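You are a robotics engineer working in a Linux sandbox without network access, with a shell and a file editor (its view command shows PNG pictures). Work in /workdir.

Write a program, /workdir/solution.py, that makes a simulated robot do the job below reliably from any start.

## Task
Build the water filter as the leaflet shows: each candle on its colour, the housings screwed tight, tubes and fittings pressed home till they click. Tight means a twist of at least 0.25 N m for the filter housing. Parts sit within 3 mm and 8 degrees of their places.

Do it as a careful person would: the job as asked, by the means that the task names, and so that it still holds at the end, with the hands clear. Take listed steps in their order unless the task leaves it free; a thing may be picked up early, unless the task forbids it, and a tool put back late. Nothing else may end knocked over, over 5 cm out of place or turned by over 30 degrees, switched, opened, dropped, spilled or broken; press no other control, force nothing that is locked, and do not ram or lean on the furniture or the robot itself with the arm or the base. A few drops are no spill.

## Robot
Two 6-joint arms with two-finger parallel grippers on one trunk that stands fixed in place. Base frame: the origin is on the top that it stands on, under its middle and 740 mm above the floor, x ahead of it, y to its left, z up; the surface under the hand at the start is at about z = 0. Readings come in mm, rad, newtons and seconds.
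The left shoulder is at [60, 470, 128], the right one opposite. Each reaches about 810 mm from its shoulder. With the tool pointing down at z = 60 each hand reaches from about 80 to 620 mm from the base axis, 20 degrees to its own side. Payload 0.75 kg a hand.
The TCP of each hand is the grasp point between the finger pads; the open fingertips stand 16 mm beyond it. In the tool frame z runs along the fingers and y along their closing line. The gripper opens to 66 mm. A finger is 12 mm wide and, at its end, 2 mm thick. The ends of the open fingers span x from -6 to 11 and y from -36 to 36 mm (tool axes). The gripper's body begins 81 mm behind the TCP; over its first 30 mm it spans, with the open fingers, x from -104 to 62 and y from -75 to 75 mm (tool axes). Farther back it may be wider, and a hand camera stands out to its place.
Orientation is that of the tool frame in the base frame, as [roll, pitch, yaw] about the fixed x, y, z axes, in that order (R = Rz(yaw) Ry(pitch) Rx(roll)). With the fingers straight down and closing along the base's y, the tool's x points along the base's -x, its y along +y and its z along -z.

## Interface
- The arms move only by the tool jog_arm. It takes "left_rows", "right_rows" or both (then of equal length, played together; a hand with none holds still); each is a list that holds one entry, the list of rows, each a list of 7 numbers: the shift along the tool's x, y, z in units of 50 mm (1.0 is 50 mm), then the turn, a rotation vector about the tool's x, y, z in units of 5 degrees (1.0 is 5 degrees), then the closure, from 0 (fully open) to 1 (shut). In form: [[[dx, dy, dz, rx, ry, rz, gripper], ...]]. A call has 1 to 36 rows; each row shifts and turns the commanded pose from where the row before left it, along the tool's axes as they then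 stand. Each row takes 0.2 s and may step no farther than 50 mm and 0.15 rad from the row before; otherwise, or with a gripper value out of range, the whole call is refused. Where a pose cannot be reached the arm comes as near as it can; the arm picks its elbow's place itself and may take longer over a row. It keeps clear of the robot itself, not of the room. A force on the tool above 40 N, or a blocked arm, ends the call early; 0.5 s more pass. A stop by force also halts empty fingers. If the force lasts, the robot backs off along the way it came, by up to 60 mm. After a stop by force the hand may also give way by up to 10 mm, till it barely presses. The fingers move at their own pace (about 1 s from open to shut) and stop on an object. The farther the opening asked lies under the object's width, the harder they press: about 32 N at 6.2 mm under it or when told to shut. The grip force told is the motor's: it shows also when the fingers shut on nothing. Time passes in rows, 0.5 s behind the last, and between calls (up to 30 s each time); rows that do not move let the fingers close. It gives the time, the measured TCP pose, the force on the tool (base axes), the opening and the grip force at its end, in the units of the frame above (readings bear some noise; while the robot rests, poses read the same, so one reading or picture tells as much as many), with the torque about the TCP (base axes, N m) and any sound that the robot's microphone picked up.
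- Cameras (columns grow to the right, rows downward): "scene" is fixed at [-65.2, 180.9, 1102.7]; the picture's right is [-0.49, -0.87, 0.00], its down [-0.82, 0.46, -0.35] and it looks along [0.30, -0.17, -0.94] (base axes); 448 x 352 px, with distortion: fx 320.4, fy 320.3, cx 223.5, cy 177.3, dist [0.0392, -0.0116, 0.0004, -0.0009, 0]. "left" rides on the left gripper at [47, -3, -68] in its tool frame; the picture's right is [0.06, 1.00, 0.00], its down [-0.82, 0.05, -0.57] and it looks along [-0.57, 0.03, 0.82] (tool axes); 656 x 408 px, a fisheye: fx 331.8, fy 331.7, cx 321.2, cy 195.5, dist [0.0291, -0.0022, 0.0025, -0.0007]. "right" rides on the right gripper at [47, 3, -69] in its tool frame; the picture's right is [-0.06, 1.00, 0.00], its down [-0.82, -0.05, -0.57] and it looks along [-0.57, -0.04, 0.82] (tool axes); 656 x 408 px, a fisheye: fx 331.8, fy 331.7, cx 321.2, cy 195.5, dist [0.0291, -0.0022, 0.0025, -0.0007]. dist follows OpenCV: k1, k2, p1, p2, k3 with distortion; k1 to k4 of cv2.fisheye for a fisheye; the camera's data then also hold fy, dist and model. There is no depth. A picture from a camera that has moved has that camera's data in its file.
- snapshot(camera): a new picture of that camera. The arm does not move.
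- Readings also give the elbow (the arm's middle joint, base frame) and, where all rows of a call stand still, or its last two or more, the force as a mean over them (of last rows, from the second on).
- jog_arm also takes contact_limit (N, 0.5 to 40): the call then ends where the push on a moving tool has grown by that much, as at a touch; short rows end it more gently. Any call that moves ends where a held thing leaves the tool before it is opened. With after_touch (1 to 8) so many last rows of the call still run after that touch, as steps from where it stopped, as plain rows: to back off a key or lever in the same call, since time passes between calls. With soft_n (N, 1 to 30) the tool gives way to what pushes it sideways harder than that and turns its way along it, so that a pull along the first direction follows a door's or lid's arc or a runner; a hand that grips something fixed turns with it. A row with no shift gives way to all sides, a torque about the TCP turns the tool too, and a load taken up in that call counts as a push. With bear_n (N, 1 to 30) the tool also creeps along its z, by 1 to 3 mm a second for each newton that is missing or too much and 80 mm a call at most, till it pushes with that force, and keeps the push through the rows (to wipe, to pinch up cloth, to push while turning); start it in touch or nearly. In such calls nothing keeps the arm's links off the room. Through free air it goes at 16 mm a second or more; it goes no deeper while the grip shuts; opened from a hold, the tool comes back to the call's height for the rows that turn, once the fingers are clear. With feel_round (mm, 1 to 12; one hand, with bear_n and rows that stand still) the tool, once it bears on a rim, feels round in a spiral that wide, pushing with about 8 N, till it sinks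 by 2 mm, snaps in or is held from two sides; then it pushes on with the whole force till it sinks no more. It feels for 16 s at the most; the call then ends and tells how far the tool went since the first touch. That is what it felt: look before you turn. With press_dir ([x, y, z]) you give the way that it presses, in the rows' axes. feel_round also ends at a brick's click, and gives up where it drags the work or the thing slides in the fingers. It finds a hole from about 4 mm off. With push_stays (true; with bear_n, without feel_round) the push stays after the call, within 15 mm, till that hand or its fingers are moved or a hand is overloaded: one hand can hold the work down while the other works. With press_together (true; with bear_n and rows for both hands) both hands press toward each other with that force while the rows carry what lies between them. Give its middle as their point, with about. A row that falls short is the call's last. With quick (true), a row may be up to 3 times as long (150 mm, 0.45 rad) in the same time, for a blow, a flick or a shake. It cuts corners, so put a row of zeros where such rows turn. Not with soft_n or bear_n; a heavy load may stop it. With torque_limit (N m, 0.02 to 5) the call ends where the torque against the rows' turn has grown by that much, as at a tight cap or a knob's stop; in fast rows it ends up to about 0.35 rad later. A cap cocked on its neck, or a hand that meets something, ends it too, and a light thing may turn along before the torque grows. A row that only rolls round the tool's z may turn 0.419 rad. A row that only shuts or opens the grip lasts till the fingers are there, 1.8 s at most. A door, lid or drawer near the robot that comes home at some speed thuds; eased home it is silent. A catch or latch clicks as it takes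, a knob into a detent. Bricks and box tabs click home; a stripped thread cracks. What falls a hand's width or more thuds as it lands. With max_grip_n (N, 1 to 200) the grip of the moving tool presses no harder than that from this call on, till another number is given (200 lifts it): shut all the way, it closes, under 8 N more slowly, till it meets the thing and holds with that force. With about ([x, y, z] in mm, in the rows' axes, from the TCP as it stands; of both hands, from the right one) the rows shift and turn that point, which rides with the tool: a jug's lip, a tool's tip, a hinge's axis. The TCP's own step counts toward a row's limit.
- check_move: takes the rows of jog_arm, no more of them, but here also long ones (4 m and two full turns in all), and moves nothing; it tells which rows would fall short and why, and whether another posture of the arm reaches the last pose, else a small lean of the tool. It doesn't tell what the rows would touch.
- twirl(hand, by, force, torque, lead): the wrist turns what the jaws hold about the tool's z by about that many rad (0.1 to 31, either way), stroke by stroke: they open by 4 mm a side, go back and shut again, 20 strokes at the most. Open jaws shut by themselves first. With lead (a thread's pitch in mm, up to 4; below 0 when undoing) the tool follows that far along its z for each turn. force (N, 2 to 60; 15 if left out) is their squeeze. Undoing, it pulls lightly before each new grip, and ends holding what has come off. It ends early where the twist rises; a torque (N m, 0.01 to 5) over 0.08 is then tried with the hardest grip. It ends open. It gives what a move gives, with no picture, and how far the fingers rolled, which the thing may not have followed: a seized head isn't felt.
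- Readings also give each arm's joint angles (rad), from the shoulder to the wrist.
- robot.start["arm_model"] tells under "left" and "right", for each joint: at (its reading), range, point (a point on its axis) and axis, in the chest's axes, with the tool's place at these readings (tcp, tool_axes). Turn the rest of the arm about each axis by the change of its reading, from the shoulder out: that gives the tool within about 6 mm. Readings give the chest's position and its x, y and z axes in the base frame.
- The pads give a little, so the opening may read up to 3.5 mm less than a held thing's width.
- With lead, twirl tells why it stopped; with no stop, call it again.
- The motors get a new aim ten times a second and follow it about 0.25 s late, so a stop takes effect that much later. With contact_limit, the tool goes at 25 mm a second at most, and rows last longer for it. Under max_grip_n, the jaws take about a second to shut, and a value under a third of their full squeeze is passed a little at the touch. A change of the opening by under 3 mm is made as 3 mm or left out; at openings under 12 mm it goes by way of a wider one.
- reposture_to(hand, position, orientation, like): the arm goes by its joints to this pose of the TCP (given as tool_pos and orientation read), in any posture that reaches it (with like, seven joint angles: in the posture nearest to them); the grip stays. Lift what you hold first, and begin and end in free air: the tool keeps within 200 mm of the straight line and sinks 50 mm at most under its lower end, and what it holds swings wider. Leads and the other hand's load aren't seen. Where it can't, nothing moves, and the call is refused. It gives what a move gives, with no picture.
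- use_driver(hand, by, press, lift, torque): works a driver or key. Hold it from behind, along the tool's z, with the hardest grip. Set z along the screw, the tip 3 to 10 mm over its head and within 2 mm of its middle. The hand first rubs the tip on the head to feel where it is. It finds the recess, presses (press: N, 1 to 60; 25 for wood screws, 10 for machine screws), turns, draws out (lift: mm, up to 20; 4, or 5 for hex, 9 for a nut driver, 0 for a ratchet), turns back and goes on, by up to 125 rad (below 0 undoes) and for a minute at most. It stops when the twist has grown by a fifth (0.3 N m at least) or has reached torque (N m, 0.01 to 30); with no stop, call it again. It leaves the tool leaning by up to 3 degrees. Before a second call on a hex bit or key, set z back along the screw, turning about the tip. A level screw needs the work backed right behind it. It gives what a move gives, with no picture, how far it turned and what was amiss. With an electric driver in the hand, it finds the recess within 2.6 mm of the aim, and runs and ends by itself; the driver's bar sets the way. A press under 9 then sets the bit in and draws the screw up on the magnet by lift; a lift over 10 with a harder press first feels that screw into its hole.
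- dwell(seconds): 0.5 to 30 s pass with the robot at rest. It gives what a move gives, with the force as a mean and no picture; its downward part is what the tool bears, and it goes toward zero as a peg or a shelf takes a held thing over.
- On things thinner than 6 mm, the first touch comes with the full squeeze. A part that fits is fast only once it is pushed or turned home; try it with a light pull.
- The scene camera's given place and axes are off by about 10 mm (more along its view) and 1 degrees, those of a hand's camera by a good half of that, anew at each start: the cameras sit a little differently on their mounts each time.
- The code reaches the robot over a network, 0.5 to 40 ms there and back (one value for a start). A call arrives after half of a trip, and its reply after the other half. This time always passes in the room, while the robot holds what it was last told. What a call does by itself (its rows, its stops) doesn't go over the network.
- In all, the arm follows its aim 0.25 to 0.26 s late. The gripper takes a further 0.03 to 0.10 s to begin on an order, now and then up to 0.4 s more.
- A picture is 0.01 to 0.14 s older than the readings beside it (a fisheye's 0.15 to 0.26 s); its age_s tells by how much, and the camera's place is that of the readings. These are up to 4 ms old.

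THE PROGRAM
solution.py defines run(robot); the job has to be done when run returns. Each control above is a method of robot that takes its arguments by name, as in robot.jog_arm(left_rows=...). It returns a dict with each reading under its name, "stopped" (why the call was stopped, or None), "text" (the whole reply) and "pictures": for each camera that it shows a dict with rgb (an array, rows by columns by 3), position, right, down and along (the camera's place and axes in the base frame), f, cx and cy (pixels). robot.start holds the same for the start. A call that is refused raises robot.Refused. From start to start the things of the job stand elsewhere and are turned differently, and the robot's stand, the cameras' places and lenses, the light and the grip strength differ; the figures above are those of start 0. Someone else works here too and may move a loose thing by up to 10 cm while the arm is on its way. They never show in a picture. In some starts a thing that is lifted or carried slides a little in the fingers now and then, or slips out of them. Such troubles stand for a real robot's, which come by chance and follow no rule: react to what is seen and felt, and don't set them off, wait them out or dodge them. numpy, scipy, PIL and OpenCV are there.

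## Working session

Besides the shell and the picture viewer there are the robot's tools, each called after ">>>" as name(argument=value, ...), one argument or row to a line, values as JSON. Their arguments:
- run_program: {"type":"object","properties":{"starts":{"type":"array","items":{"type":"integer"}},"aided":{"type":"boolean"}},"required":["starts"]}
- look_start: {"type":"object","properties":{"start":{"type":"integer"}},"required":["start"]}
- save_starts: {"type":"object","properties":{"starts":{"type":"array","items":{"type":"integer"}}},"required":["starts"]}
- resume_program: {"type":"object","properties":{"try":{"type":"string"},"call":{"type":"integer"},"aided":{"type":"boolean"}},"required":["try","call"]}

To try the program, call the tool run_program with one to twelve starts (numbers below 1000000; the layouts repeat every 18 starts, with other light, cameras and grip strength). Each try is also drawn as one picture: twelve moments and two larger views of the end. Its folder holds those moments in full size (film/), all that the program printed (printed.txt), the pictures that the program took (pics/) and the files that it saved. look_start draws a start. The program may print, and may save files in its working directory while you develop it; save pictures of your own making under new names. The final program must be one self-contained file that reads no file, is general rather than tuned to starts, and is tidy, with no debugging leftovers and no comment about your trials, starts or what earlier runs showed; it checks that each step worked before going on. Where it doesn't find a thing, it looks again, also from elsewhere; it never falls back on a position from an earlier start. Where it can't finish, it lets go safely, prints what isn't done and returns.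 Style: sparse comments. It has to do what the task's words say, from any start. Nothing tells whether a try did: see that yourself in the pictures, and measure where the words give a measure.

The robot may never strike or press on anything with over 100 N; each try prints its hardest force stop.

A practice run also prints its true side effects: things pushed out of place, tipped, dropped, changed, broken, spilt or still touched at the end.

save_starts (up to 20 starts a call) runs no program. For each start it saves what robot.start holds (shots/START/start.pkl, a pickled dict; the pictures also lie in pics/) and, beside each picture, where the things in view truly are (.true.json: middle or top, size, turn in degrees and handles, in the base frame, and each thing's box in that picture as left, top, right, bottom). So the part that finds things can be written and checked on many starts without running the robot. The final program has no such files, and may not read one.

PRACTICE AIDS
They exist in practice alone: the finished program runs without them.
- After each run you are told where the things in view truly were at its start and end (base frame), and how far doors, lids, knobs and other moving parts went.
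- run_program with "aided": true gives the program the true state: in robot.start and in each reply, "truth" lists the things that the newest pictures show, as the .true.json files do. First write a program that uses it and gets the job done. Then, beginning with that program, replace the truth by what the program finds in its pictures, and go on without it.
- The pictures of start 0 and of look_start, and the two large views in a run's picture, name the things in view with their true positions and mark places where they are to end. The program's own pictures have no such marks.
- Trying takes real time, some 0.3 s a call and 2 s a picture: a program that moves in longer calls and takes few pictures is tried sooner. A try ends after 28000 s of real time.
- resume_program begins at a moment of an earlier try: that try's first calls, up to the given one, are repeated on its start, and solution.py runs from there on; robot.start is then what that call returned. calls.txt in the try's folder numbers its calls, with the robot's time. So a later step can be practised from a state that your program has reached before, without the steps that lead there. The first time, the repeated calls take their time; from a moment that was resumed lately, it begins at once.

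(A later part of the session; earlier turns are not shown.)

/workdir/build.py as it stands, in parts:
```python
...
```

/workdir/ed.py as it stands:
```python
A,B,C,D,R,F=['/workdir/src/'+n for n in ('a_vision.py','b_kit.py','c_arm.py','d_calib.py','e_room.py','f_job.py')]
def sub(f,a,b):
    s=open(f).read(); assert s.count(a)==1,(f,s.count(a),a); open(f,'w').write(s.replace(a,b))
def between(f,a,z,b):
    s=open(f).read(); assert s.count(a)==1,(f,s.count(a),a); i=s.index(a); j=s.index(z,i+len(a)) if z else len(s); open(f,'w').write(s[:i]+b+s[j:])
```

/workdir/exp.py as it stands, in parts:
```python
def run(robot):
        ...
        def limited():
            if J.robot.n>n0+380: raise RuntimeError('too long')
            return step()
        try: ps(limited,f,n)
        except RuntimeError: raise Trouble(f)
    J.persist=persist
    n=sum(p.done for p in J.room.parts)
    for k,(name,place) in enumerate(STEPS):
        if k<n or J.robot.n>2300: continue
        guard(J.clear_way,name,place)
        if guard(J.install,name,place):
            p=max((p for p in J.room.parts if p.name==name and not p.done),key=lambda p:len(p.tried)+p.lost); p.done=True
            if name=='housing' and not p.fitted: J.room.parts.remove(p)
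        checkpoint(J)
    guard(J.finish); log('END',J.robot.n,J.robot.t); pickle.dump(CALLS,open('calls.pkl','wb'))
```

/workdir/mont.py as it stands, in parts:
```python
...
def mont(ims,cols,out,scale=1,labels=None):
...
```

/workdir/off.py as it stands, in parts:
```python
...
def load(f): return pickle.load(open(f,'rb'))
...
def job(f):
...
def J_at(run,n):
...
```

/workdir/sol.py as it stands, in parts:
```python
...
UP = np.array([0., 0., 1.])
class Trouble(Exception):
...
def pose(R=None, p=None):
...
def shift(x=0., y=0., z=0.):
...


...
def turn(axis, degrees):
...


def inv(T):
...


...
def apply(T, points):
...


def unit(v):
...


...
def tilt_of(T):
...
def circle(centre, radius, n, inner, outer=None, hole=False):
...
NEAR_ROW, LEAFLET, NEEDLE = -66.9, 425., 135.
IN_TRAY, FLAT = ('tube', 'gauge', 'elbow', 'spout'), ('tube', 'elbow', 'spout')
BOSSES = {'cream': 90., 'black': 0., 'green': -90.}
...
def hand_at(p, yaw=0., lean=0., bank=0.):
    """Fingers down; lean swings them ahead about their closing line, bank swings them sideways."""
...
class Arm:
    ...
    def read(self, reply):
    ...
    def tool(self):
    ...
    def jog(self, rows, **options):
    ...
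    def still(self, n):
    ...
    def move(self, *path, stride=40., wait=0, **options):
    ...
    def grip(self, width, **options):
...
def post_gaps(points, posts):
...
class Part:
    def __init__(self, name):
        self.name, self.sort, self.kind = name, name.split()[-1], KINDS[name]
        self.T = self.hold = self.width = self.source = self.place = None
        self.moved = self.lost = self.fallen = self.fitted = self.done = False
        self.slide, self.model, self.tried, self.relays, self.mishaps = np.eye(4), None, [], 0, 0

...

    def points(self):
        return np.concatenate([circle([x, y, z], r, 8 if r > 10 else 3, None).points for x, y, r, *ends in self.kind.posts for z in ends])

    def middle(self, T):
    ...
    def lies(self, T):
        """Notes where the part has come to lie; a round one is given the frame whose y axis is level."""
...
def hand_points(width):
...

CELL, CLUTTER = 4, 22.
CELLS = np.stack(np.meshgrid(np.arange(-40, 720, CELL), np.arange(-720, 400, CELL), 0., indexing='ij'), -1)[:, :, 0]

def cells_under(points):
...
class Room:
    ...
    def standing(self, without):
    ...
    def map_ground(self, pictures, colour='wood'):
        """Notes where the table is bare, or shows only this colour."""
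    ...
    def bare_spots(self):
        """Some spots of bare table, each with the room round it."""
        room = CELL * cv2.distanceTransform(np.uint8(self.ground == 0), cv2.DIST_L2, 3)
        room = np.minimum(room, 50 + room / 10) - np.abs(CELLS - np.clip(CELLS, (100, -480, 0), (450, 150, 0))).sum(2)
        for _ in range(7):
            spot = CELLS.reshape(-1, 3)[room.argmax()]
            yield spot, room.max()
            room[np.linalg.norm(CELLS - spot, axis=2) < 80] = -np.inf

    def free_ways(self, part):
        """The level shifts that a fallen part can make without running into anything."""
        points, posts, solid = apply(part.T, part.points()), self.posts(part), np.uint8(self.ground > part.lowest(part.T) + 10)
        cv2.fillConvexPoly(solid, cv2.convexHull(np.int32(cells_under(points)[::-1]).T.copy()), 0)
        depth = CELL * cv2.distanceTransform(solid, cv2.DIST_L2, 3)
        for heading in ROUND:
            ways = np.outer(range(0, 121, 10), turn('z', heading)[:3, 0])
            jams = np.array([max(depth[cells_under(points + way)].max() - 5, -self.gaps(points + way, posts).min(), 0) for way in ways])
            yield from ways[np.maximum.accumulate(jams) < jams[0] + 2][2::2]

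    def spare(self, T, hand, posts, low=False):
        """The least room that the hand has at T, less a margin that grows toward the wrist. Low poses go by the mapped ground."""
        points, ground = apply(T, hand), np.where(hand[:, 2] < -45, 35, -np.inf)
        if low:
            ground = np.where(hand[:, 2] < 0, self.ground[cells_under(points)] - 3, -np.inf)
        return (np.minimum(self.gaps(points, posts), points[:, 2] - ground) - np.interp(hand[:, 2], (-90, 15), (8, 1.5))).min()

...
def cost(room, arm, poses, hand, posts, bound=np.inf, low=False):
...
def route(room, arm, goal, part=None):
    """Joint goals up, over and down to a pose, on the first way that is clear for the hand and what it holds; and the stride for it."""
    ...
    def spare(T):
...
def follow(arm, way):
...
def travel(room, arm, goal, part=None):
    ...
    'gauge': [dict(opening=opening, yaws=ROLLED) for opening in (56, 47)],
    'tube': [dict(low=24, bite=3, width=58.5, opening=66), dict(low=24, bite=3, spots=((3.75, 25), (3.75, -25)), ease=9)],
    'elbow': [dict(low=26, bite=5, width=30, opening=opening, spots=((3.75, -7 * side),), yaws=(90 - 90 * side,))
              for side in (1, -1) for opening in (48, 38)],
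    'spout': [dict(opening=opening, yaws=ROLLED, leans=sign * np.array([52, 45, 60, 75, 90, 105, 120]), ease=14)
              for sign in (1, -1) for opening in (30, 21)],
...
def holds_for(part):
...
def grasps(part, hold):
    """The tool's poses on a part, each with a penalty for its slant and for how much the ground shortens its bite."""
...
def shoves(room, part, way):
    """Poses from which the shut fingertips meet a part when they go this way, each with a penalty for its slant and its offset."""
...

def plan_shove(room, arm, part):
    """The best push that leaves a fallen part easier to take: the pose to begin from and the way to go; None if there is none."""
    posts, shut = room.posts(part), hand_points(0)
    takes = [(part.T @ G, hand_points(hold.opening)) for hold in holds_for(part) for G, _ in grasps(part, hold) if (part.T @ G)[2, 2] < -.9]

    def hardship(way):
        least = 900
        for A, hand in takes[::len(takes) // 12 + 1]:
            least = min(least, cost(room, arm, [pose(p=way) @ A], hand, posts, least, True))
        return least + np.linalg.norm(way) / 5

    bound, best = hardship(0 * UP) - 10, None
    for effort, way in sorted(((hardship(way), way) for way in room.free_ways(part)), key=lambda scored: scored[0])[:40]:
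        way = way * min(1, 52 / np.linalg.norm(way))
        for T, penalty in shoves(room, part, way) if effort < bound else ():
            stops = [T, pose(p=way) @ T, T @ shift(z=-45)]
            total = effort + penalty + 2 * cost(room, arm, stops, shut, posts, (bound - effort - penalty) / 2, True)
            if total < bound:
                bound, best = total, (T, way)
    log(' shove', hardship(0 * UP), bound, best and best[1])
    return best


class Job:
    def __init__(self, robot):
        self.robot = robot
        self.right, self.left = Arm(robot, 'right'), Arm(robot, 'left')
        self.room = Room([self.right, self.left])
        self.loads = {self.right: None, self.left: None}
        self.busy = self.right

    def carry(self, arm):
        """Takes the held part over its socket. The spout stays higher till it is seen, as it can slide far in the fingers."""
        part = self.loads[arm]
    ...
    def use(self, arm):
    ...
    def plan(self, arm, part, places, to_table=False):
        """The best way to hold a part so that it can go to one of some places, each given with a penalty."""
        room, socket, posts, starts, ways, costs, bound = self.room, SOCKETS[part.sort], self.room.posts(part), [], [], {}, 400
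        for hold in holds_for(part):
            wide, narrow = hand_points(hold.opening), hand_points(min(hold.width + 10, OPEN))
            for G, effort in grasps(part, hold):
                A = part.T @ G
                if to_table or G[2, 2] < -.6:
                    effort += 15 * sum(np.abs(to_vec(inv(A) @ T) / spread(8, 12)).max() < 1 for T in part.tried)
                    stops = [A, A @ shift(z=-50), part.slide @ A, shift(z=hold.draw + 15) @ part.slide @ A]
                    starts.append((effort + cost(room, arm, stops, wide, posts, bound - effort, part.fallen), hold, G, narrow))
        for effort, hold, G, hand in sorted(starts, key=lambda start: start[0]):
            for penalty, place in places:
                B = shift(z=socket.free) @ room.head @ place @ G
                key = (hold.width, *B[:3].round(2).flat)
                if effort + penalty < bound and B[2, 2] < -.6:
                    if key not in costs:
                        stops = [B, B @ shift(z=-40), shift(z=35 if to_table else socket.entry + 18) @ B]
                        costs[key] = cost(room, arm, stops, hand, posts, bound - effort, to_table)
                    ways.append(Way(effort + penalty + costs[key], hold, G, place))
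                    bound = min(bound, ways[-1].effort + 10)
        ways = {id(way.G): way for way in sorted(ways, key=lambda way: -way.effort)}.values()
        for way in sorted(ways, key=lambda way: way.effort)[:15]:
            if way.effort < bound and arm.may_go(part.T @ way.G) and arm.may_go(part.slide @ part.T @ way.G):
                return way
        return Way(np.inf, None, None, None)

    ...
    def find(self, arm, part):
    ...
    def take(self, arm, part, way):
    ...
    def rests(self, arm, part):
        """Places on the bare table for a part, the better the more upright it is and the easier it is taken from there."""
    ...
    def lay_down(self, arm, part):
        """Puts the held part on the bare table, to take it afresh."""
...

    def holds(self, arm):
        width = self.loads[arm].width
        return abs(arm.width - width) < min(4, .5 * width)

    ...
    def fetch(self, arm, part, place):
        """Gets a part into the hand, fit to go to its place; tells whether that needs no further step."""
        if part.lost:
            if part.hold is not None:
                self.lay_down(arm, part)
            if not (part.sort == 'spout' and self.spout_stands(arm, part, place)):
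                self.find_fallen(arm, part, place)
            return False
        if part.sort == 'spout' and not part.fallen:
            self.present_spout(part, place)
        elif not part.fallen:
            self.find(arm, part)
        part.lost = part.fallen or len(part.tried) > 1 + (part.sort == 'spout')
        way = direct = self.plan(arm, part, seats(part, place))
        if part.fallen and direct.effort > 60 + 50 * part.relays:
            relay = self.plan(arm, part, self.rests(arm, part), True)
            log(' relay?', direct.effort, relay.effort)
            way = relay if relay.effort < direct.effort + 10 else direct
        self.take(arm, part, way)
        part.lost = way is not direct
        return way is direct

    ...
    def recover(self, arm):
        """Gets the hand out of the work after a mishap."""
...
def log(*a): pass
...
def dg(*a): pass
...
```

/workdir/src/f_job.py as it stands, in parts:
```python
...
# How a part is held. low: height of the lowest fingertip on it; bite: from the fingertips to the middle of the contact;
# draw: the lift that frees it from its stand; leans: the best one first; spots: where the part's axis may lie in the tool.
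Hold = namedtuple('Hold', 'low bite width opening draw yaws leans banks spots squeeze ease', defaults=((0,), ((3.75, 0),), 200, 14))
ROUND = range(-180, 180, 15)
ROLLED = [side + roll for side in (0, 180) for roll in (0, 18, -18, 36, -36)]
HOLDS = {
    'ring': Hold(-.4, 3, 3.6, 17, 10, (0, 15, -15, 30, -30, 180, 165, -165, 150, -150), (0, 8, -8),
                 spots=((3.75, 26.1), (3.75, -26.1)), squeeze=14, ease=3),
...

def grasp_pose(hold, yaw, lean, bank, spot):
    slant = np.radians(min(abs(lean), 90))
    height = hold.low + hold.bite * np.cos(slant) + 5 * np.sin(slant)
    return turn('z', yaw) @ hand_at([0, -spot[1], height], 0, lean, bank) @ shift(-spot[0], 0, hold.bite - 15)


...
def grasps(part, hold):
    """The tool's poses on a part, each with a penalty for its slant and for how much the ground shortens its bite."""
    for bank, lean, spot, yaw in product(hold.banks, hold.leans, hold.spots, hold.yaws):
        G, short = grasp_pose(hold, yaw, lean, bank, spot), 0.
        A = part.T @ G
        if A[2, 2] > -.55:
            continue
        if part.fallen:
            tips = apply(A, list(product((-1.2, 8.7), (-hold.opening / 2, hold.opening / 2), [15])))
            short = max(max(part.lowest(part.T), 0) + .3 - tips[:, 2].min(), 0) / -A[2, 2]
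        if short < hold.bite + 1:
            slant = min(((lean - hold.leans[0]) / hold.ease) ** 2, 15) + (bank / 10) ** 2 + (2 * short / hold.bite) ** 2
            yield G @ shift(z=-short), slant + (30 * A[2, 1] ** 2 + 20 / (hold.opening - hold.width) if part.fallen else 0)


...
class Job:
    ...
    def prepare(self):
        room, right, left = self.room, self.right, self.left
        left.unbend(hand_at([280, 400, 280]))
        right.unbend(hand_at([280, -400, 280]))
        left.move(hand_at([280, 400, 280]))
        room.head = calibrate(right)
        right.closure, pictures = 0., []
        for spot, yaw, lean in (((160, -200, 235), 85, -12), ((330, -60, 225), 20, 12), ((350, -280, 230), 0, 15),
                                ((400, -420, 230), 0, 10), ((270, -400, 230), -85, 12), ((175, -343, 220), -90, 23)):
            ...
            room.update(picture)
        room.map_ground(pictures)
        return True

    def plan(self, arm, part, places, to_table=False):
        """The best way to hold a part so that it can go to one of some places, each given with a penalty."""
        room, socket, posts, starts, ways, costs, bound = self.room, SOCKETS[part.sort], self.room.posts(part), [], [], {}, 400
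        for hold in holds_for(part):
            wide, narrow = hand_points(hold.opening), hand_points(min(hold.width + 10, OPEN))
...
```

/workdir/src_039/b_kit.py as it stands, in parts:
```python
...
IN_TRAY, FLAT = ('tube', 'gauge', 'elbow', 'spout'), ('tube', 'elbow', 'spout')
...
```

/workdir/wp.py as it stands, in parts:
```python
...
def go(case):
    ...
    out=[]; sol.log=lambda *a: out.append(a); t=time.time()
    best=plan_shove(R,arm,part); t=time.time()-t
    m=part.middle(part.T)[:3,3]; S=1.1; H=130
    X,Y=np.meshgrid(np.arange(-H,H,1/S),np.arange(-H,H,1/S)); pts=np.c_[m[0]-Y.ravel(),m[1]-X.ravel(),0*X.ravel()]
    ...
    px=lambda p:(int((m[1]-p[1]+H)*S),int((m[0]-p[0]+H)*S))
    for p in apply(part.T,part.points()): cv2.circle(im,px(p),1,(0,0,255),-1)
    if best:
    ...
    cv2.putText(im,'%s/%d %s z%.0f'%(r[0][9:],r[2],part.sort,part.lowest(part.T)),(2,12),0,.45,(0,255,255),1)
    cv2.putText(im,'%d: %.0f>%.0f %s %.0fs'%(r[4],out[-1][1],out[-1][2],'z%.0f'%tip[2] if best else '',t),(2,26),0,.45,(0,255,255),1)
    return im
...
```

View /workdir/v/a.png

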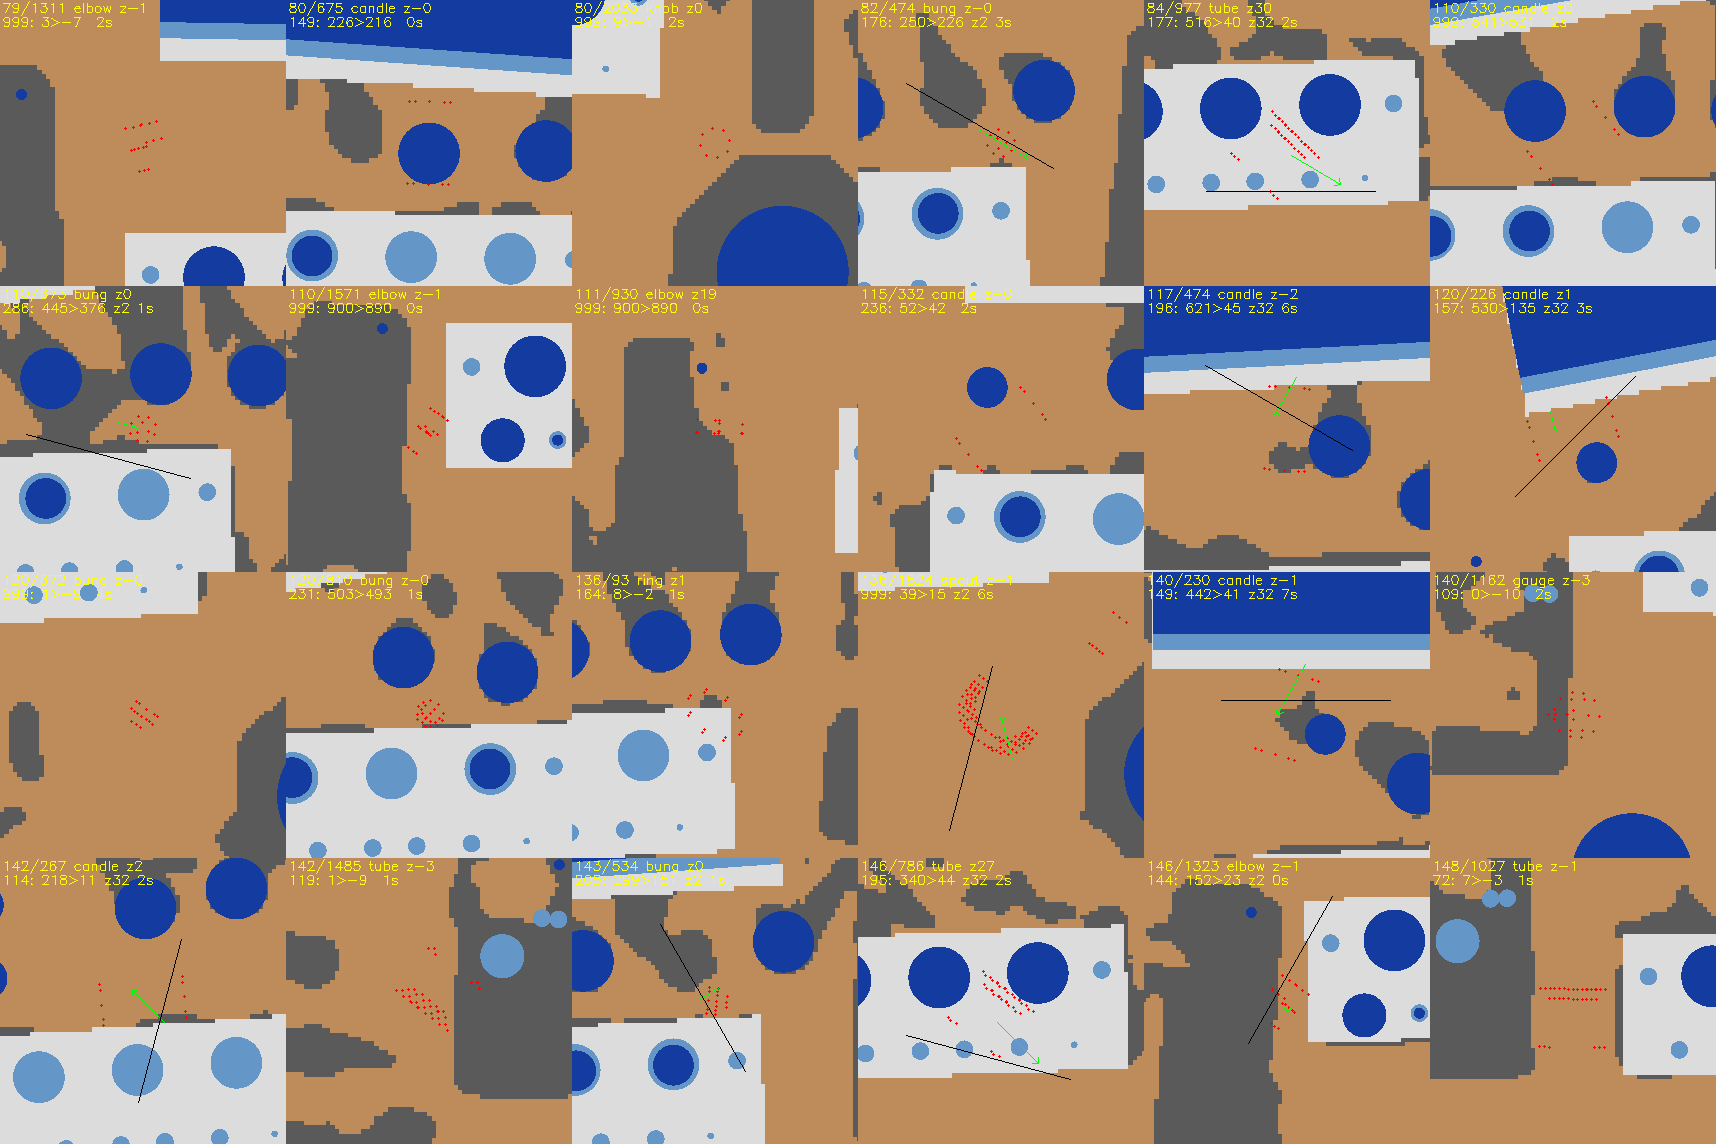

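```bash
cd /workdir && cat > /tmp/p3.py <<'EOF'
import sys; sys.path.insert(0,'/workdir')
from ed import *
sub(R,'''    def points(self):
        return np.concatenate([circle([x, y, z], r, 8 if r > 10 else 3, None).points for x, y, r, *ends in self.kind.posts for z in ends])
''','''    def points(self, levels=2):
        return np.concatenate([circle([x, y, z], r, 8 if r > 10 else 3, None).points
                               for x, y, r, *ends in self.kind.posts for z in np.linspace(*ends, levels)])
''')
sub(R,"apply(part.T, part.points()), self.posts(part), np.uint8","apply(part.T, part.points(6)), self.posts(part), np.uint8")
sub(R,'''            ground = np.where(hand[:, 2] < 0, self.ground[cells_under(points)] - 3, -np.inf)
''','''            ground = self.ground[cells_under(points)] - 3
            ground = np.where(hand[:, 2] < 0, ground, np.where(ground > points[:, 2] + 7, points[:, 2] + 3, -np.inf))
''')
sub(R,'''        room = CELL * cv2.distanceTransform(np.uint8(self.ground == 0), cv2.DIST_L2, 3)
''','''        vacant = post_gaps(CELLS.reshape(-1, 3) + 20 * UP, self.posts()).reshape(self.ground.shape) > 0
        room = CELL * cv2.distanceTransform(np.uint8(vacant & (self.ground == 0)), cv2.DIST_L2, 3)
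''')
between(F,'def plan_shove(','\n\nclass Job:','''def hardships(room, arm, part, ways):
    """How hard it would be to take a fallen part from above, were it shifted in each of these ways."""
    takes = [(part.T @ G, hold.opening) for hold in holds_for(part) for G, _ in grasps(part, hold) if (part.T @ G)[2, 2] < -.9]
    takes, posts = [(A, hand_points(opening)) for A, opening in takes[::len(takes) // 12 + 1]], room.posts(part)
    for way in ways:
        least = 900
        for A, hand in takes:
            least = min(least, cost(room, arm, [pose(p=way) @ A], hand, posts, least, True))
        yield least + np.linalg.norm(way) / 5


def plan_shove(room, arm, part, bound):
    """The best push that leaves a fallen part easier to take: the pose to begin from and the way to go; None if there is none."""
    posts, shut, ways, best = room.posts(part), hand_points(0), list(room.free_ways(part)), None
    for effort, way in sorted(zip(hardships(room, arm, part, ways), ways), key=lambda scored: scored[0])[:40]:
        way = unit(way) * min(np.linalg.norm(way) + 10, 55)
        for T, penalty in shoves(room, part, way) if effort < bound else ():
            stops = [pose(p=share * way) @ T for share in (0, .3, .6, 1)] + [T @ shift(z=-45)]
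            total = effort + penalty + 3 * cost(room, arm, stops, shut, posts, (bound - effort - penalty) / 3, True)
            if total < bound:
                bound, best = total, (T, way)
    log(' shove', bound, best and best[1])
    return best
''')
sub(F,'''    def holds(self, arm):
''','''    def set_aside(self, part):
        arm = self.right
        self.use(arm)
        self.find(arm, part)
        way = self.plan(arm, part, [rest for rest in self.rests(arm, part) if tilt_of(rest[1]) < 1], True)
        log(' aside', self.robot.n, part.name, part.T[:3, 3])
        self.take(arm, part, way)
        self.lay_down(arm, part)
        part.fallen = part.lost = part.moved = tilt_of(part.T) > 10
        part.tried, part.relays = [], 0

    def make_room(self, arm, part):
        """Frees a fallen part that is hemmed in: sets a loose neighbour aside, or else pushes it out with the shut fingertips."""
        room, points = self.room, apply(part.T, part.points(4))
        hardship = next(hardships(room, arm, part, [0 * UP]))
        log(' hardship', self.robot.n, hardship)
        if hardship < 35 or part.shoves > 5:
            return False
        part.shoves += 1
        gaps = {other: post_gaps(points, other.posts()).min() for other in room.standing(part)
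                if other.sort in ('candle', 'housing') and not other.fitted and len(other.tried) < 2}
        if min(gaps.values(), default=np.inf) < 35:
            self.set_aside(min(gaps, key=gaps.get))
            return True
        shove = plan_shove(room, arm, part, hardship - 10 if hardship < 900 else 1000)
        if shove:
            arm.grip(0, max_grip_n=200)
            travel(room, arm, shove[0] @ shift(z=-45))
            arm.move(shove[0], stride=4, contact_limit=20)
            log(' shoving', self.robot.n, dg(inv(shove[0]) @ arm.tool), arm.force)
            arm.move(pose(p=shove[1]) @ arm.tool, stride=4, contact_limit=20)
            log(' shoved', dg(inv(shove[0]) @ arm.tool), arm.force)
            self.recover(arm)
        return shove is not None

    def holds(self, arm):
''')
sub(F,'''        self.take(arm, part, way)
        part.lost = way is not direct
''','''        if part.fallen and way.effort + 20 * len(part.tried) > 115 and self.make_room(arm, part):
            return False
        self.take(arm, part, way)
        part.lost = way is not direct
''')
sub(R,"self.slide, self.model, self.tried, self.relays, self.mishaps = np.eye(4), None, [], 0, 0","self.slide, self.model, self.tried = np.eye(4), None, []\n        self.relays = self.shoves = self.mishaps = 0")
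sub(F,"""dict(low=24, bite=3, spots=((3.75, 25), (3.75, -25)), ease=9)],""","""
             *(dict(low=24, bite=3, opening=opening, spots=((3.75, 25), (3.75, -25)), ease=9) for opening in (28, 17))],""")
sub(F,"width=58.5, opening=66), \n","width=58.5, opening=66),\n")
EOF
python3 /tmp/p3.py && python3 build.py exp.py && python3 - <<'EOF'
s=open('/workdir/wp.py').read()
s=s.replace("    best=plan_shove(R,arm,part); t=time.time()-t\n","""    hs=[]; best=None; out.append((0,0))
    while True:
        h=next(hardships(R,arm,part,[0*UP])); hs.append(round(h))
        if h<35: break
        gaps={o:post_gaps(apply(part.T,part.points(4)),o.posts()).min() for o in R.standing(part) if o.sort in('candle','housing') and not o.fitted}
        if min(gaps.values(),default=99)<35: min(gaps,key=gaps.get).T=None; continue
        best=plan_shove(R,arm,part,h-10 if h<900 else 1000); break
    t=time.time()-t
""").replace("'%d: %.0f>%.0f %s %.0fs'%(r[4],out[-1][1],out[-1][2],","'%s>%.0f %s %.0fs'%(hs,out[-1][1],").replace("part.points()): cv2","part.points(5)): cv2")
open('/workdir/wp.py','w').write(s)
EOF
OMP_NUM_THREADS=1 timeout 570 python3 wp.py 14 38
```

```text
(no output)
```

View /workdir/v/a.png

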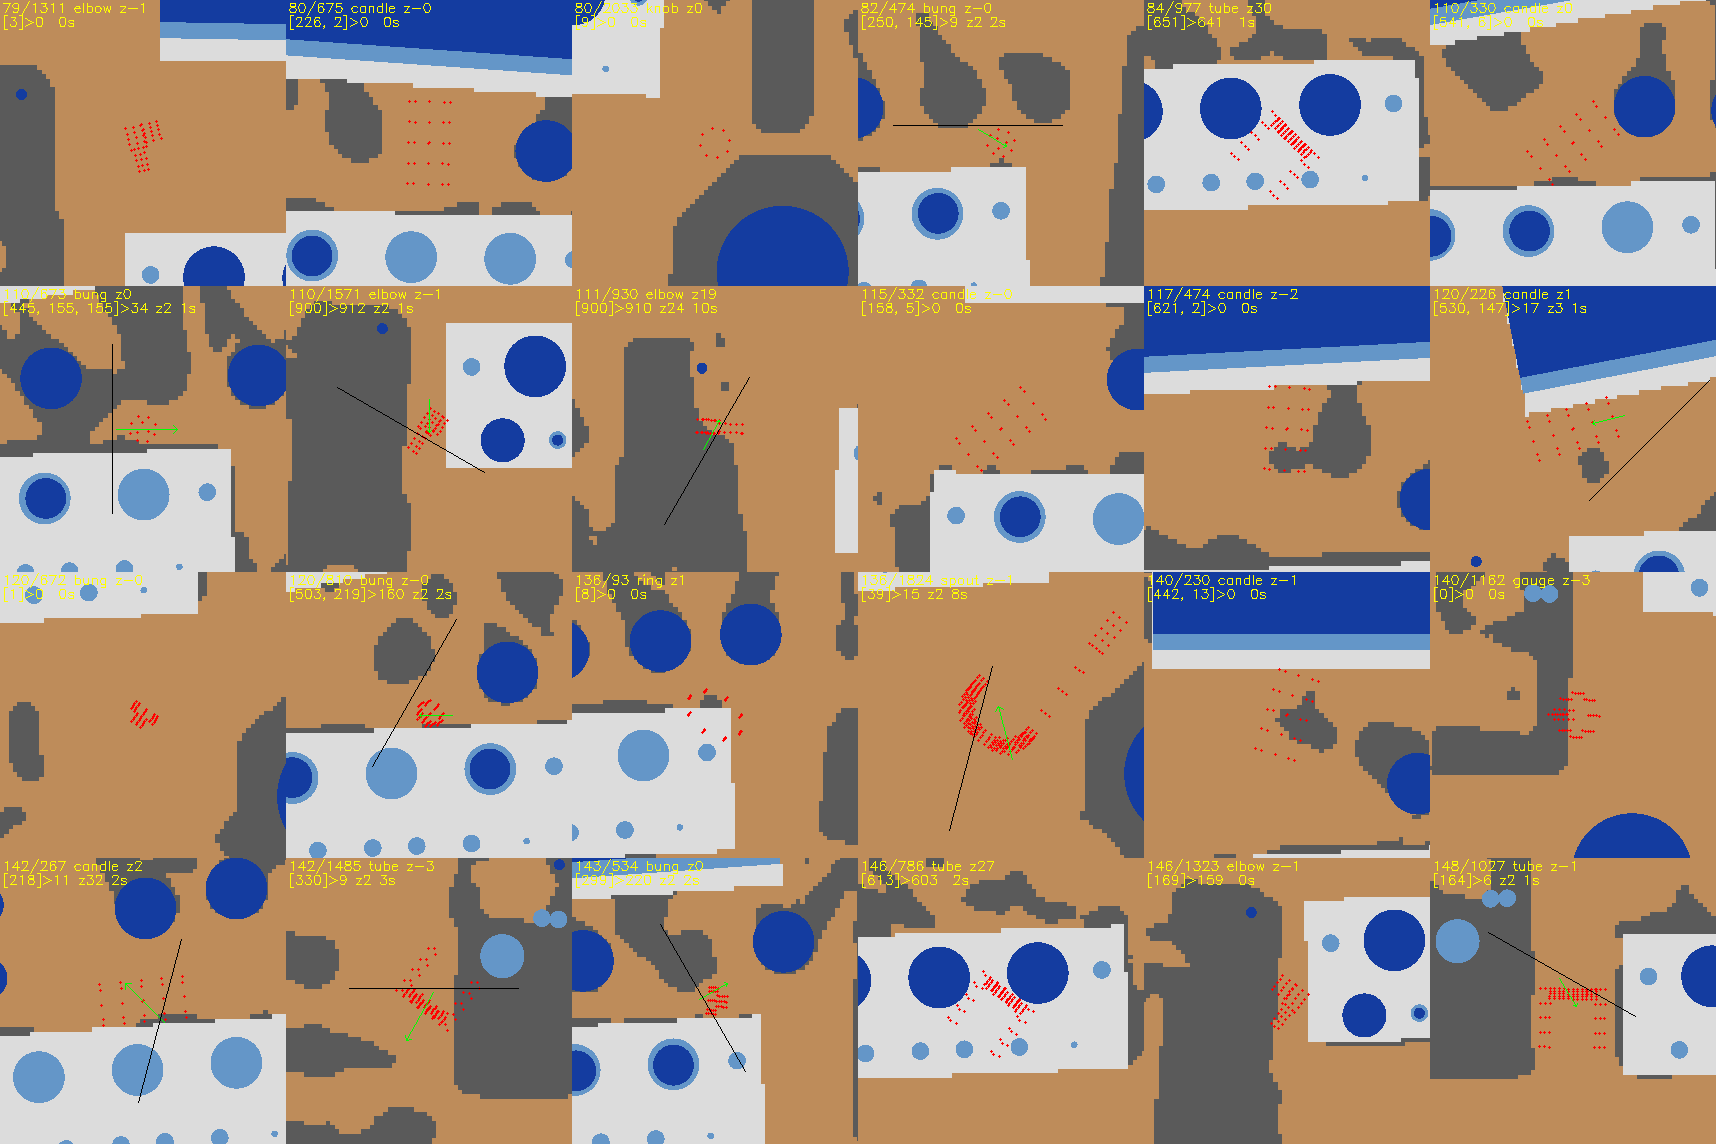

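```bash
cd /workdir && cat > uk.py <<'EOF'
from off import *
import collections
c=collections.Counter(); N=0; bad=[]
for d in sorted(glob.glob('runs/03[1-9]_*')):
    fs=sorted(glob.glob(d+'/s0*.pkl'))
    if not fs: continue
    n,arms,room,parts=load(fs[0]); N+=1
    tr={}
    for f in sorted(glob.glob(d+'/p00[0-6]*.pkl')):
        if int(f[-8:-4])<=n:
            for t in load(f)['truth'] or []:
                if 'housing' in t['name'] or t['name'].endswith('candle'): tr[tuple(t['centre'][:2])]=t['name']
    for p in parts:
        if p['T'] is None: c[p['name']]+=1
        elif tr and (p['name']=='housing' or 'candle' in p['name']):
            e=min(np.hypot(*(p['T'][:2,3]-k)) for k in tr)
            if e>10: bad.append((d[-3:],p['name'],round(e)))
print(N,c,bad)
EOF
python3 uk.py
```

```text
71 Counter({'housing': 15, 'knob': 2, 'black candle': 1}) [('t73', 'cream candle', 10), ('t73', 'housing', 11), ('t74', 'housing', 10), ('t79', 'cream candle', 15), ('t79', 'black candle', 15), ('t79', 'green candle', 15), ('t79', 'housing', 14), ('t79', 'housing', 14), ('t79', 'housing', 11), ('t81', 'cream candle', 18), ('t81', 'black candle', 17), ('t81', 'green candle', 15), ('t81', 'housing', 17), ('t81', 'housing', 17), ('t82', 'cream candle', 23), ('t82', 'black candle', 26), ('t82', 'green candle', 26), ('t82', 'housing', 17), ('t82', 'housing', 22), ('t85', 'cream candle', 19), ('t85', 'black candle', 21), ('t85', 'green candle', 22), ('t85', 'housing', 18), ('t85', 'housing', 18), ('t86', 'cream candle', 12), ('t86', 'black candle', 14), ('t86', 'green candle', 15), ('t86', 'housing', 13), ('t86', 'housing', 10), ('t86', 'housing', 14), ('t89', 'cream candle', 11), ('t89', 'black candle', 13), ('t89', 'housing', 10), ('t91', 'black candle', 10), ('t91', 'housing',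 12), ('t91', 'housing', 12), ('t91', 'housing', 10), ('t92', 'housing', 11), ('109', 'housing', 12), ('115', 'cream candle', 16), ('115', 'black candle', 16), ('115', 'green candle', 15), ('115', 'housing', 13), ('115', 'housing', 14), ('115', 'housing', 11), ('117', 'cream candle', 16), ('117', 'black candle', 16), ('117', 'green candle', 15), ('117', 'housing', 16), ('117', 'housing', 16), ('117', 'housing', 17), ('118', 'cream candle', 23), ('118', 'black candle', 27), ('118', 'green candle', 25), ('118', 'housing', 19), ('118', 'housing', 23), ('118', 'housing', 18), ('121', 'cream candle', 17), ('121', 'black candle', 20), ('121', 'green candle', 20), ('121', 'housing', 16), ('121', 'housing', 17), ('121', 'housing', 17), ('122', 'cream candle', 13), ('122', 'black candle', 15), ('122', 'green candle', 15), ('122', 'housing', 14), ('122', 'housing', 11), ('122', 'housing', 14), ('125', 'cream candle', 12), ('125', 'black candle', 11), ('125', 'housing', 12), ('127', 'housing', 12), ('127', 'housing', 11), ('127', 'housing', 10), ('503', 'cream candle', 12), ('503', 'black candle', 11), ('503', 'green candle', 10), ('503', 'housing', 10), ('514', 'cream candle', 23), ('514', 'black candle', 28), ('514', 'green candle', 26), ('514', 'housing', 20), ('514', 'housing', 23), ('514', 'housing', 17), ('128', 'cream candle', 10), ('129', 'black candle', 10), ('133', 'cream candle', 16), ('133', 'black candle', 16), ('133', 'green candle', 15), ('133', 'housing', 15), ('133', 'housing', 14), ('133', 'housing', 12), ('135', 'cream candle', 18), ('135', 'black candle', 17), ('135', 'green candle', 16), ('135', 'housing', 17), ('135', 'housing', 17), ('135', 'housing', 17), ('136', 'cream candle', 23), ('136', 'black candle', 26), ('136', 'green candle', 25), ('136', 'housing',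 19), ('136', 'housing', 22), ('136', 'housing', 18), ('139', 'cream candle', 18), ('139', 'green candle', 20), ('139', 'housing', 17), ('139', 'housing', 17), ('140', 'cream candle', 12), ('140', 'black candle', 14), ('140', 'green candle', 15), ('140', 'housing', 14), ('140', 'housing', 11), ('140', 'housing', 13), ('143', 'cream candle', 11), ('143', 'black candle', 12), ('145', 'cream candle', 11), ('145', 'housing', 12), ('145', 'housing', 13), ('146', 'cream candle', 11), ('146', 'housing', 10), ('151', 'cream candle', 17), ('151', 'black candle', 16), ('151', 'green candle', 15), ('151', 'housing', 14), ('151', 'housing', 14), ('151', 'housing', 11)]
```

```bash
cd /workdir && cat > wt.py <<'EOF'
from off import *
for r,i,T,ground,share in load('wd.pkl'):
    if r[1]!='tube': continue
    J=J_at(r[0],r[2]); R=J.room; R.ground=ground; part=R.parts[i]; part.hold=None; part.lies(T); posts=R.posts(part); hand=hand_points(17); res={}
    for low,roll in product((24,6),(0,20,-20,35,-35)):
        best=900
        for arm in (J.left,J.right):
          for lean,s,yaw in product((45,60,75,90,105,120,130,140),(25,-25),(0,180)):
            for sg in (1,-1):
                G=turn('z',yaw)@hand_at([0,s,low+5],roll,sg*lean)@shift(-3.75,0,-12); A=part.T@G
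                if A[2,2]>-.55: continue
                best=min(best,cost(R,arm,[A,A@shift(z=-50),A,shift(z=41)@A],hand,posts,best,True))
        res[low,roll]=round(best)
    print(r[0],r[2],res)
EOF
python3 wt.py
```

```text
029_start59 856 {(24, 0): 0, (24, 20): 0, (24, -20): 5, (24, 35): 3, (24, -35): 74, (6, 0): 1, (6, 20): 0, (6, -20): 19, (6, 35): 22, (6, -35): 6}
031_start84 977 {(24, 0): 98, (24, 20): 82, (24, -20): 103, (24, 35): 106, (24, -35): 439, (6, 0): 46, (6, 20): 5, (6, -20): 113, (6, 35): 3, (6, -35): 188}
039_start142 1485 {(24, 0): 0, (24, 20): 1, (24, -20): 0, (24, 35): 1, (24, -35): 2, (6, 0): 0, (6, 20): 1, (6, -20): 1, (6, 35): 1, (6, -35): 2}
039_start146 786 {(24, 0): 111, (24, 20): 84, (24, -20): 130, (24, 35): 87, (24, -35): 166, (6, 0): 94, (6, 20): 82, (6, -20): 95, (6, 35): 62, (6, -35): 76}
039_start148 1027 {(24, 0): 83, (24, 20): 3, (24, -20): 1, (24, 35): 158, (24, -35): 7, (6, 0): 83, (6, 20): 2, (6, -20): 1, (6, 35): 17, (6, -35): 25}
```

```bash
cd /workdir && cat > /tmp/p4.py <<'EOF'
import sys; sys.path.insert(0,'/workdir')
from ed import *
sub(F,"""spots: where the part's axis may lie in the tool.
Hold = namedtuple('Hold', 'low bite width opening draw yaws leans banks spots squeeze ease', defaults=((0,), ((3.75, 0),), 200, 14))
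ROUND = range(-180, 180, 15)
ROLLED = [side + roll for side in (0, 180) for roll in (0, 18, -18, 36, -36)]
""","""spots: where the part's axis may lie in the tool.
Hold = namedtuple('Hold', 'low bite width opening draw yaws leans banks rolls spots squeeze ease',
                  defaults=((0,), (0,), ((3.75, 0),), 200, 14))
ROLLS = 0, 18, -18, 36, -36
ROLLED = [side + roll for side in (0, 180) for roll in ROLLS]
""")
sub(R,"CELL, CLUTTER = 4, 22.\n","CELL, CLUTTER, ROUND = 4, 22., range(-180, 180, 15)\n")
sub(F,"""             *(dict(low=24, bite=3, opening=opening, spots=((3.75, 25), (3.75, -25)), ease=9) for opening in (28, 17))],""",
"""             *(dict(low=low, bite=3, opening=opening, rolls=rolls, spots=((3.75, 25), (3.75, -25)), ease=9)
               for low, opening, rolls in ((24, 28, (0,)), (24, 18, ROLLS), (6, 18, ROLLS)))],""")
sub(F,"def grasp_pose(hold, yaw, lean, bank, spot):","def grasp_pose(hold, yaw, roll, lean, bank, spot):")
sub(F,"hand_at([0, -spot[1], height], 0, lean, bank)","hand_at([0, -spot[1], height], roll, lean, bank)")
sub(F,"""    for bank, lean, spot, yaw in product(hold.banks, hold.leans, hold.spots, hold.yaws):
        G, short = grasp_pose(hold, yaw, lean, bank, spot), 0.""","""    for bank, lean, spot, roll, yaw in product(hold.banks, hold.leans, hold.spots, hold.rolls, hold.yaws):
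        G, short = grasp_pose(hold, yaw, roll, lean, bank, spot), 0.""")
sub(F,"+ (bank / 10) ** 2 + (2 * short","+ (bank / 10) ** 2 + abs(roll) / 3 + (2 * short")
sub(R,"""            ways = np.outer(range(0, 121, 10), turn('z', heading)[:3, 0])
""","""            ways = np.outer(distances, turn('z', heading)[:3, 0])
""")
sub(R,"        depth = CELL * cv2.distanceTransform(solid, cv2.DIST_L2, 3)\n","        depth, distances = CELL * cv2.distanceTransform(solid, cv2.DIST_L2, 3), np.arange(0, 121, 10)\n")
sub(R,"np.maximum.accumulate(jams) < jams[0] + 2]","np.maximum.accumulate(jams - distances / 10) < jams[0] + 2]")
sub(F,"""        room.map_ground(pictures)
        return True
""","""        room.map_ground(pictures)
        for part in room.parts:
            if part.sort in TALL and part.T is None:
                with suppress(Trouble):
                    self.find(right, part)
        return True
""")
sub(F,"if other.sort in ('candle', 'housing') and not other.fitted","if other.sort in TALL and not other.fitted")
sub(B,"IN_TRAY, FLAT = ('tube', 'gauge', 'elbow', 'spout'), ('tube', 'elbow', 'spout')","IN_TRAY, FLAT, TALL = ('tube', 'gauge', 'elbow', 'spout'), ('tube', 'elbow', 'spout'), ('candle', 'housing')")
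EOF
python3 /tmp/p4.py && python3 build.py exp.py && grep -n "Hold(" src/f_job.py | cut -c1-150; OMP_NUM_THREADS=1 timeout 570 python3 - <<'EOF'
import sys; sys.argv=['x']
from wp import *
cs=load('wd.pkl'); mont(list(map(go,cs[:14]+cs[-4:])),6,'v/a.png',1)
EOF
```

```text
12:    'ring': Hold(-.4, 3, 3.6, 17, 10, (0, 15, -15, 30, -30, 180, 165, -165, 150, -150), (0, 8, -8),
14:    'candle': Hold(50, 12, 36.5, 56, 10, ROUND, (0, 10, 20, 30, 40)),
15:    'bung': Hold(10.5, 4, 22.5, 38, 18, ROUND, (0, 15, -15, 25, -25, 35, -35)),
16:    'housing': Hold(66, 12, 53, 66, 10, ROUND, (0, 8, 16, 24), spots=((1, 0),)),
17:    'tube': Hold(39, 8, 9, 28, 26, (90, -90), (0, 10, 20, 30, 40), (0, 10, -10, 20, -20)),
18:    'gauge': Hold(27.5, 7, 39, 56, 26, ROUND, (0, 10, 20, 30, 40)),
19:    'elbow': Hold(25, 8, 15, 32, 26, (90, -90), (0, 10, 20, 30, 40)),
20:    'knob': Hold(4, 7, 26, 42, 10, range(-180, 180, 36), (-25, -35, -15, 0, 15, 25, 35), ease=20),
21:    'spout': Hold(42, 8, 8, 30, 26, (-15, -5, -25), (42, 49), ease=7),
```

View /workdir/v/a.png

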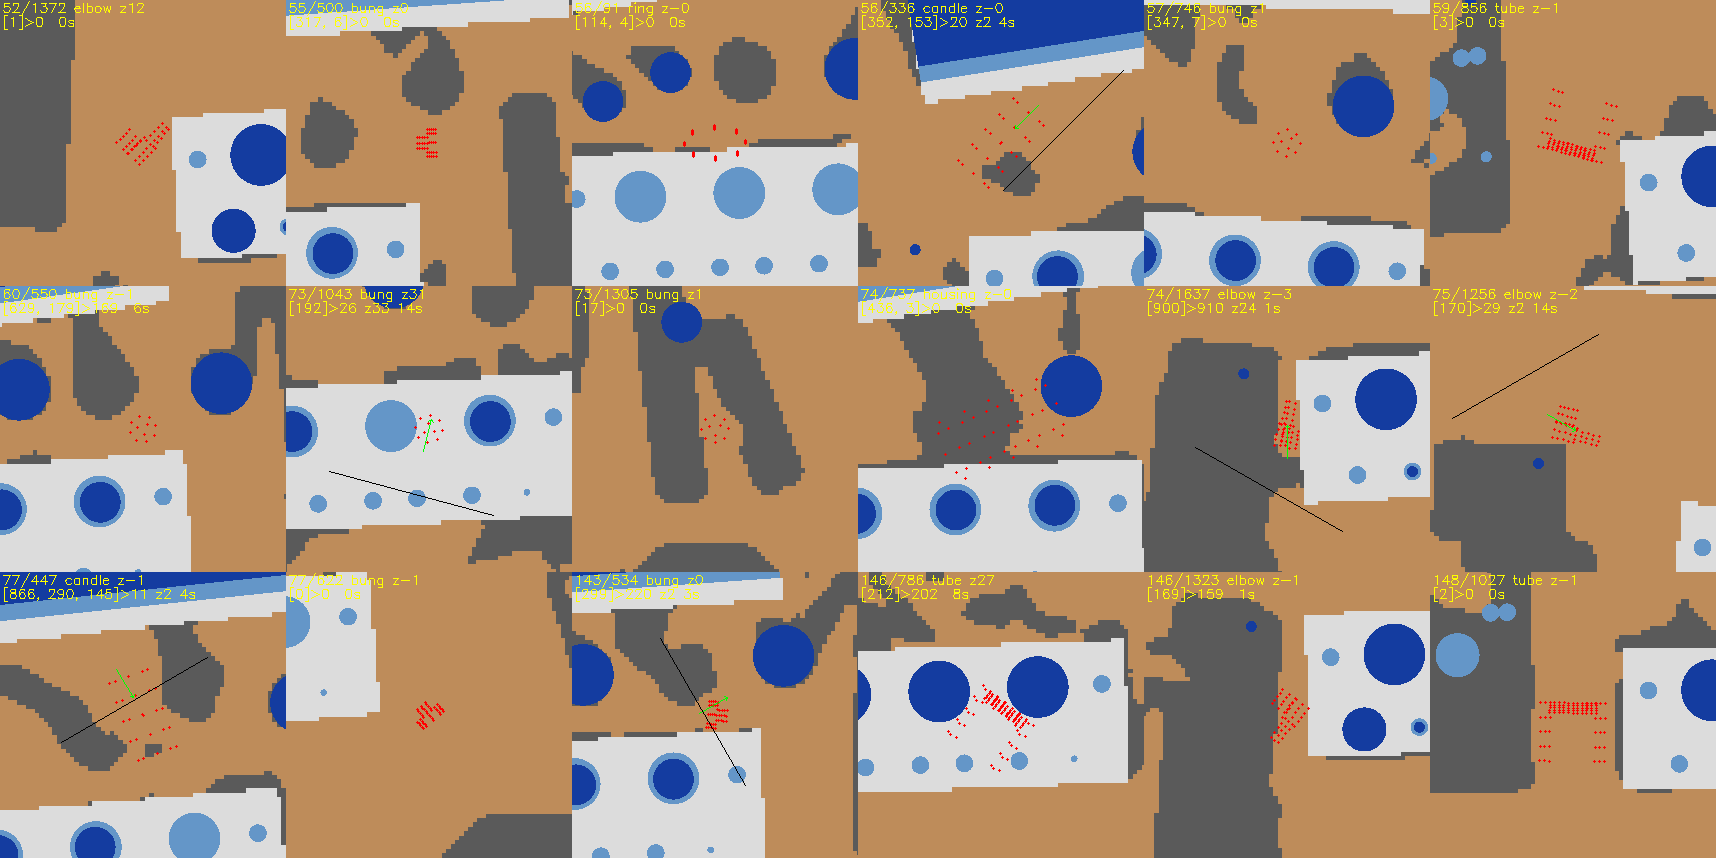

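```bash
cd /workdir && python3 - <<'EOF'
from ed import *
sub(R,"points[:, 2] + 3, -np.inf))","points[:, 2] + .5, -np.inf))")
EOF
python3 build.py exp.py; OMP_NUM_THREADS=1 python3 - <<'EOF'
from off import *
for r,i,T,ground,share in load('wd.pkl'):
    if r[2] not in(1323,550): continue
    J=J_at(r[0],r[2]); R=J.room; R.ground=ground; part=R.parts[i]; part.hold=None; part.lies(T); arm=J.left if r[2]==1323 else J.right
    ways=list(R.free_ways(part)); hs=list(hardships(R,arm,part,ways))
    print(r,next(hardships(R,arm,part,[0*UP])),[(tuple(w[:2].round().astype(int).tolist()),round(h),len(list(shoves(R,part,w)))//36) for h,w in sorted(zip(hs,ways),key=lambda x:x[0])[:14]])
EOF
```

```text
('029_start60', 'bung', 550, 0, 395, 'bung is not wher') 628.7840952590985 [((-50, -87), 22, 2), ((-40, -69), 24, 2), ((-21, -77), 25, 3), ((-60, -104), 26, 2), ((-26, -97), 27, 3), ((-31, -116), 111, 3), ((-30, -52), 117, 2), ((0, -120), 127, 3), ((0, -100), 231, 3), ((0, -80), 241, 3), ((-16, -58), 325, 3), ((-10, -39), 355, 3), ((104, -60), 356, 3), ((-20, -35), 365, 2)]
('039_start146', 'elbow', 1323, 0, 144, 'hand does not ge') 152.486514054667 [((-60, 0), 79, 3), ((-40, 0), 80, 3), ((-39, 10), 80, 3), ((-80, 0), 83, 3), ((-100, 0), 87, 3), ((-19, 5), 91, 3), ((-120, 0), 92, 3), ((-20, 0), 96, 3), ((-19, -5), 155, 1), ((19, -5), 157, 1), ((20, 0), 199, 2)]
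```

```bash
cd /workdir && grep -n "^STEM\|STEM =" src/b_kit.py | head -3; python3 - <<'EOF'
from ed import *
sub(F,"""              for side in (1, -1) for opening in (48, 38)],
""","""              for side in (1, -1) for opening in (48, 38)] + [dict(low=6, bite=3, width=8.4, opening=18, yaws=ROUND, ease=9)],
""")
sub(F,"                if to_table or G[2, 2] < -.6:\n","                if to_table or G[2, 2] < -.6 and (hold.low > socket.entry or part.sort not in IN_TRAY):\n")
EOF
cat > exp_wedge.py <<'EOF'
import random
_travel=travel; DROPPED=set()
CHANCE=dict(ring=.08,candle=.3,bung=.25,housing=.12,tube=.35,gauge=.15,elbow=.6,knob=.15,spout=0)
def travel(room,arm,goal,part=None):
    if part is None or part in DROPPED or sys._getframe(1).f_code.co_name not in('hook','carry','cover'): return _travel(room,arm,goal,part)
    DROPPED.add(part); U=random.uniform
    if random.random()>CHANCE[part.sort] or arm.robot.n>1400: return _travel(room,arm,goal,part)
    if part.sort=='tube' and random.random()<.5: spot=(U(-62,-52),U(-90,90),62)
    elif part.sort in IN_TRAY: spot=(U(-80,20),U(176,190),45)
    elif part.sort=='knob': spot=(U(-80,20),U(-190,-180),45)
    else: spot=(U(55,85),U(-130,130),105 if part.sort!='housing' else 135)
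    T=pose(p=apply(room.head,spot)-(goal@part.hold)[:3,3])@goal
    way=route(room,arm,T,part)
    if way is None or room.spare(T,hand_points(part.width+14),room.posts(part))<3: return _travel(room,arm,goal,part)
    follow(arm,way); arm.grip(min(part.width+14,66)); arm.jog(arm.still(3))
    log(' FORCED DROP',arm.robot.n,(arm.tool@part.hold)[:3,3]); arm.move(shift(z=40)@arm.tool); arm.grip(0)
    raise Trouble('dropped')
EOF
sed -i 's/n0+380/n0+330/; s/J.robot.n>2300/J.robot.n>1850/' exp.py
python3 build.py exp.py exp_wedge.py && rm -rf src_040 && cp -r src src_040; cat > /tmp/t.py <<'EOF'
import sys; sys.path.insert(0,'/workdir')
from off import *
import time,sol
Arm.may_go=lambda a,T:True
for r,i,T,ground,share in load('wd.pkl'):
    if r[2] not in(1323,1571,930,1637,1256,977,786,1027,675): continue
    J=J_at(r[0],r[2]); R=J.room; R.ground=ground; part=R.parts[i]; part.hold=None; part.lies(T); arm=J.left if T[1,3]>0 and part.sort in IN_TRAY else J.right
    t=time.time(); w=J.plan(arm,part,J.rests(arm,part),True); print(r[:3],round(w.effort,0),w.hold and (w.hold.low,w.hold.width),'%.0fs'%(time.time()-t))
o=[p for p in R.parts if p.name=='housing'][0]
J=job('runs/039_start140/s006*.pkl')
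for o in J.room.parts:
    if o.sort in TALL:
        w=J.plan(J.right,o,[x for x in J.rests(J.right,o) if tilt_of(x[1])<1],True); print(o.name,round(w.effort),(J.room.head@w.place)[:3,3])
EOF
OMP_NUM_THREADS=1 python3 /tmp/t.py
```

```text
48:STEM = lathe((4.6, -1), (4.6, 22))
('031_start74', 'elbow', 1637) 286.0 (6, 8.4) 1s
('031_start75', 'elbow', 1256) 85.0 (6, 8.4) 2s
('031_start80', 'green candle', 675) 194.0 (50, 36.5) 4s
('031_start84', 'tube', 977) 81.0 (6, 9) 2s
('034_start110', 'elbow', 1571) inf None 1s
('034_start111', 'elbow', 930) 137.0 (6, 8.4) 2s
('039_start146', 'tube', 786) 167.0 (6, 9) 3s
('039_start146', 'elbow', 1323) 106.0 (6, 8.4) 2s
('039_start148', 'tube', 1027) 82.0 (24, 9) 3s
cream candle 17 [ 116. -180.    0.]
black candle 20 [ 116. -180.    0.]
green candle 18 [ 116. -180.    0.]
housing 15 [ 116. -180.    0.]
housing 15 [ 116. -180.    0.]
housing 15 [ 116. -180.    0.]
```

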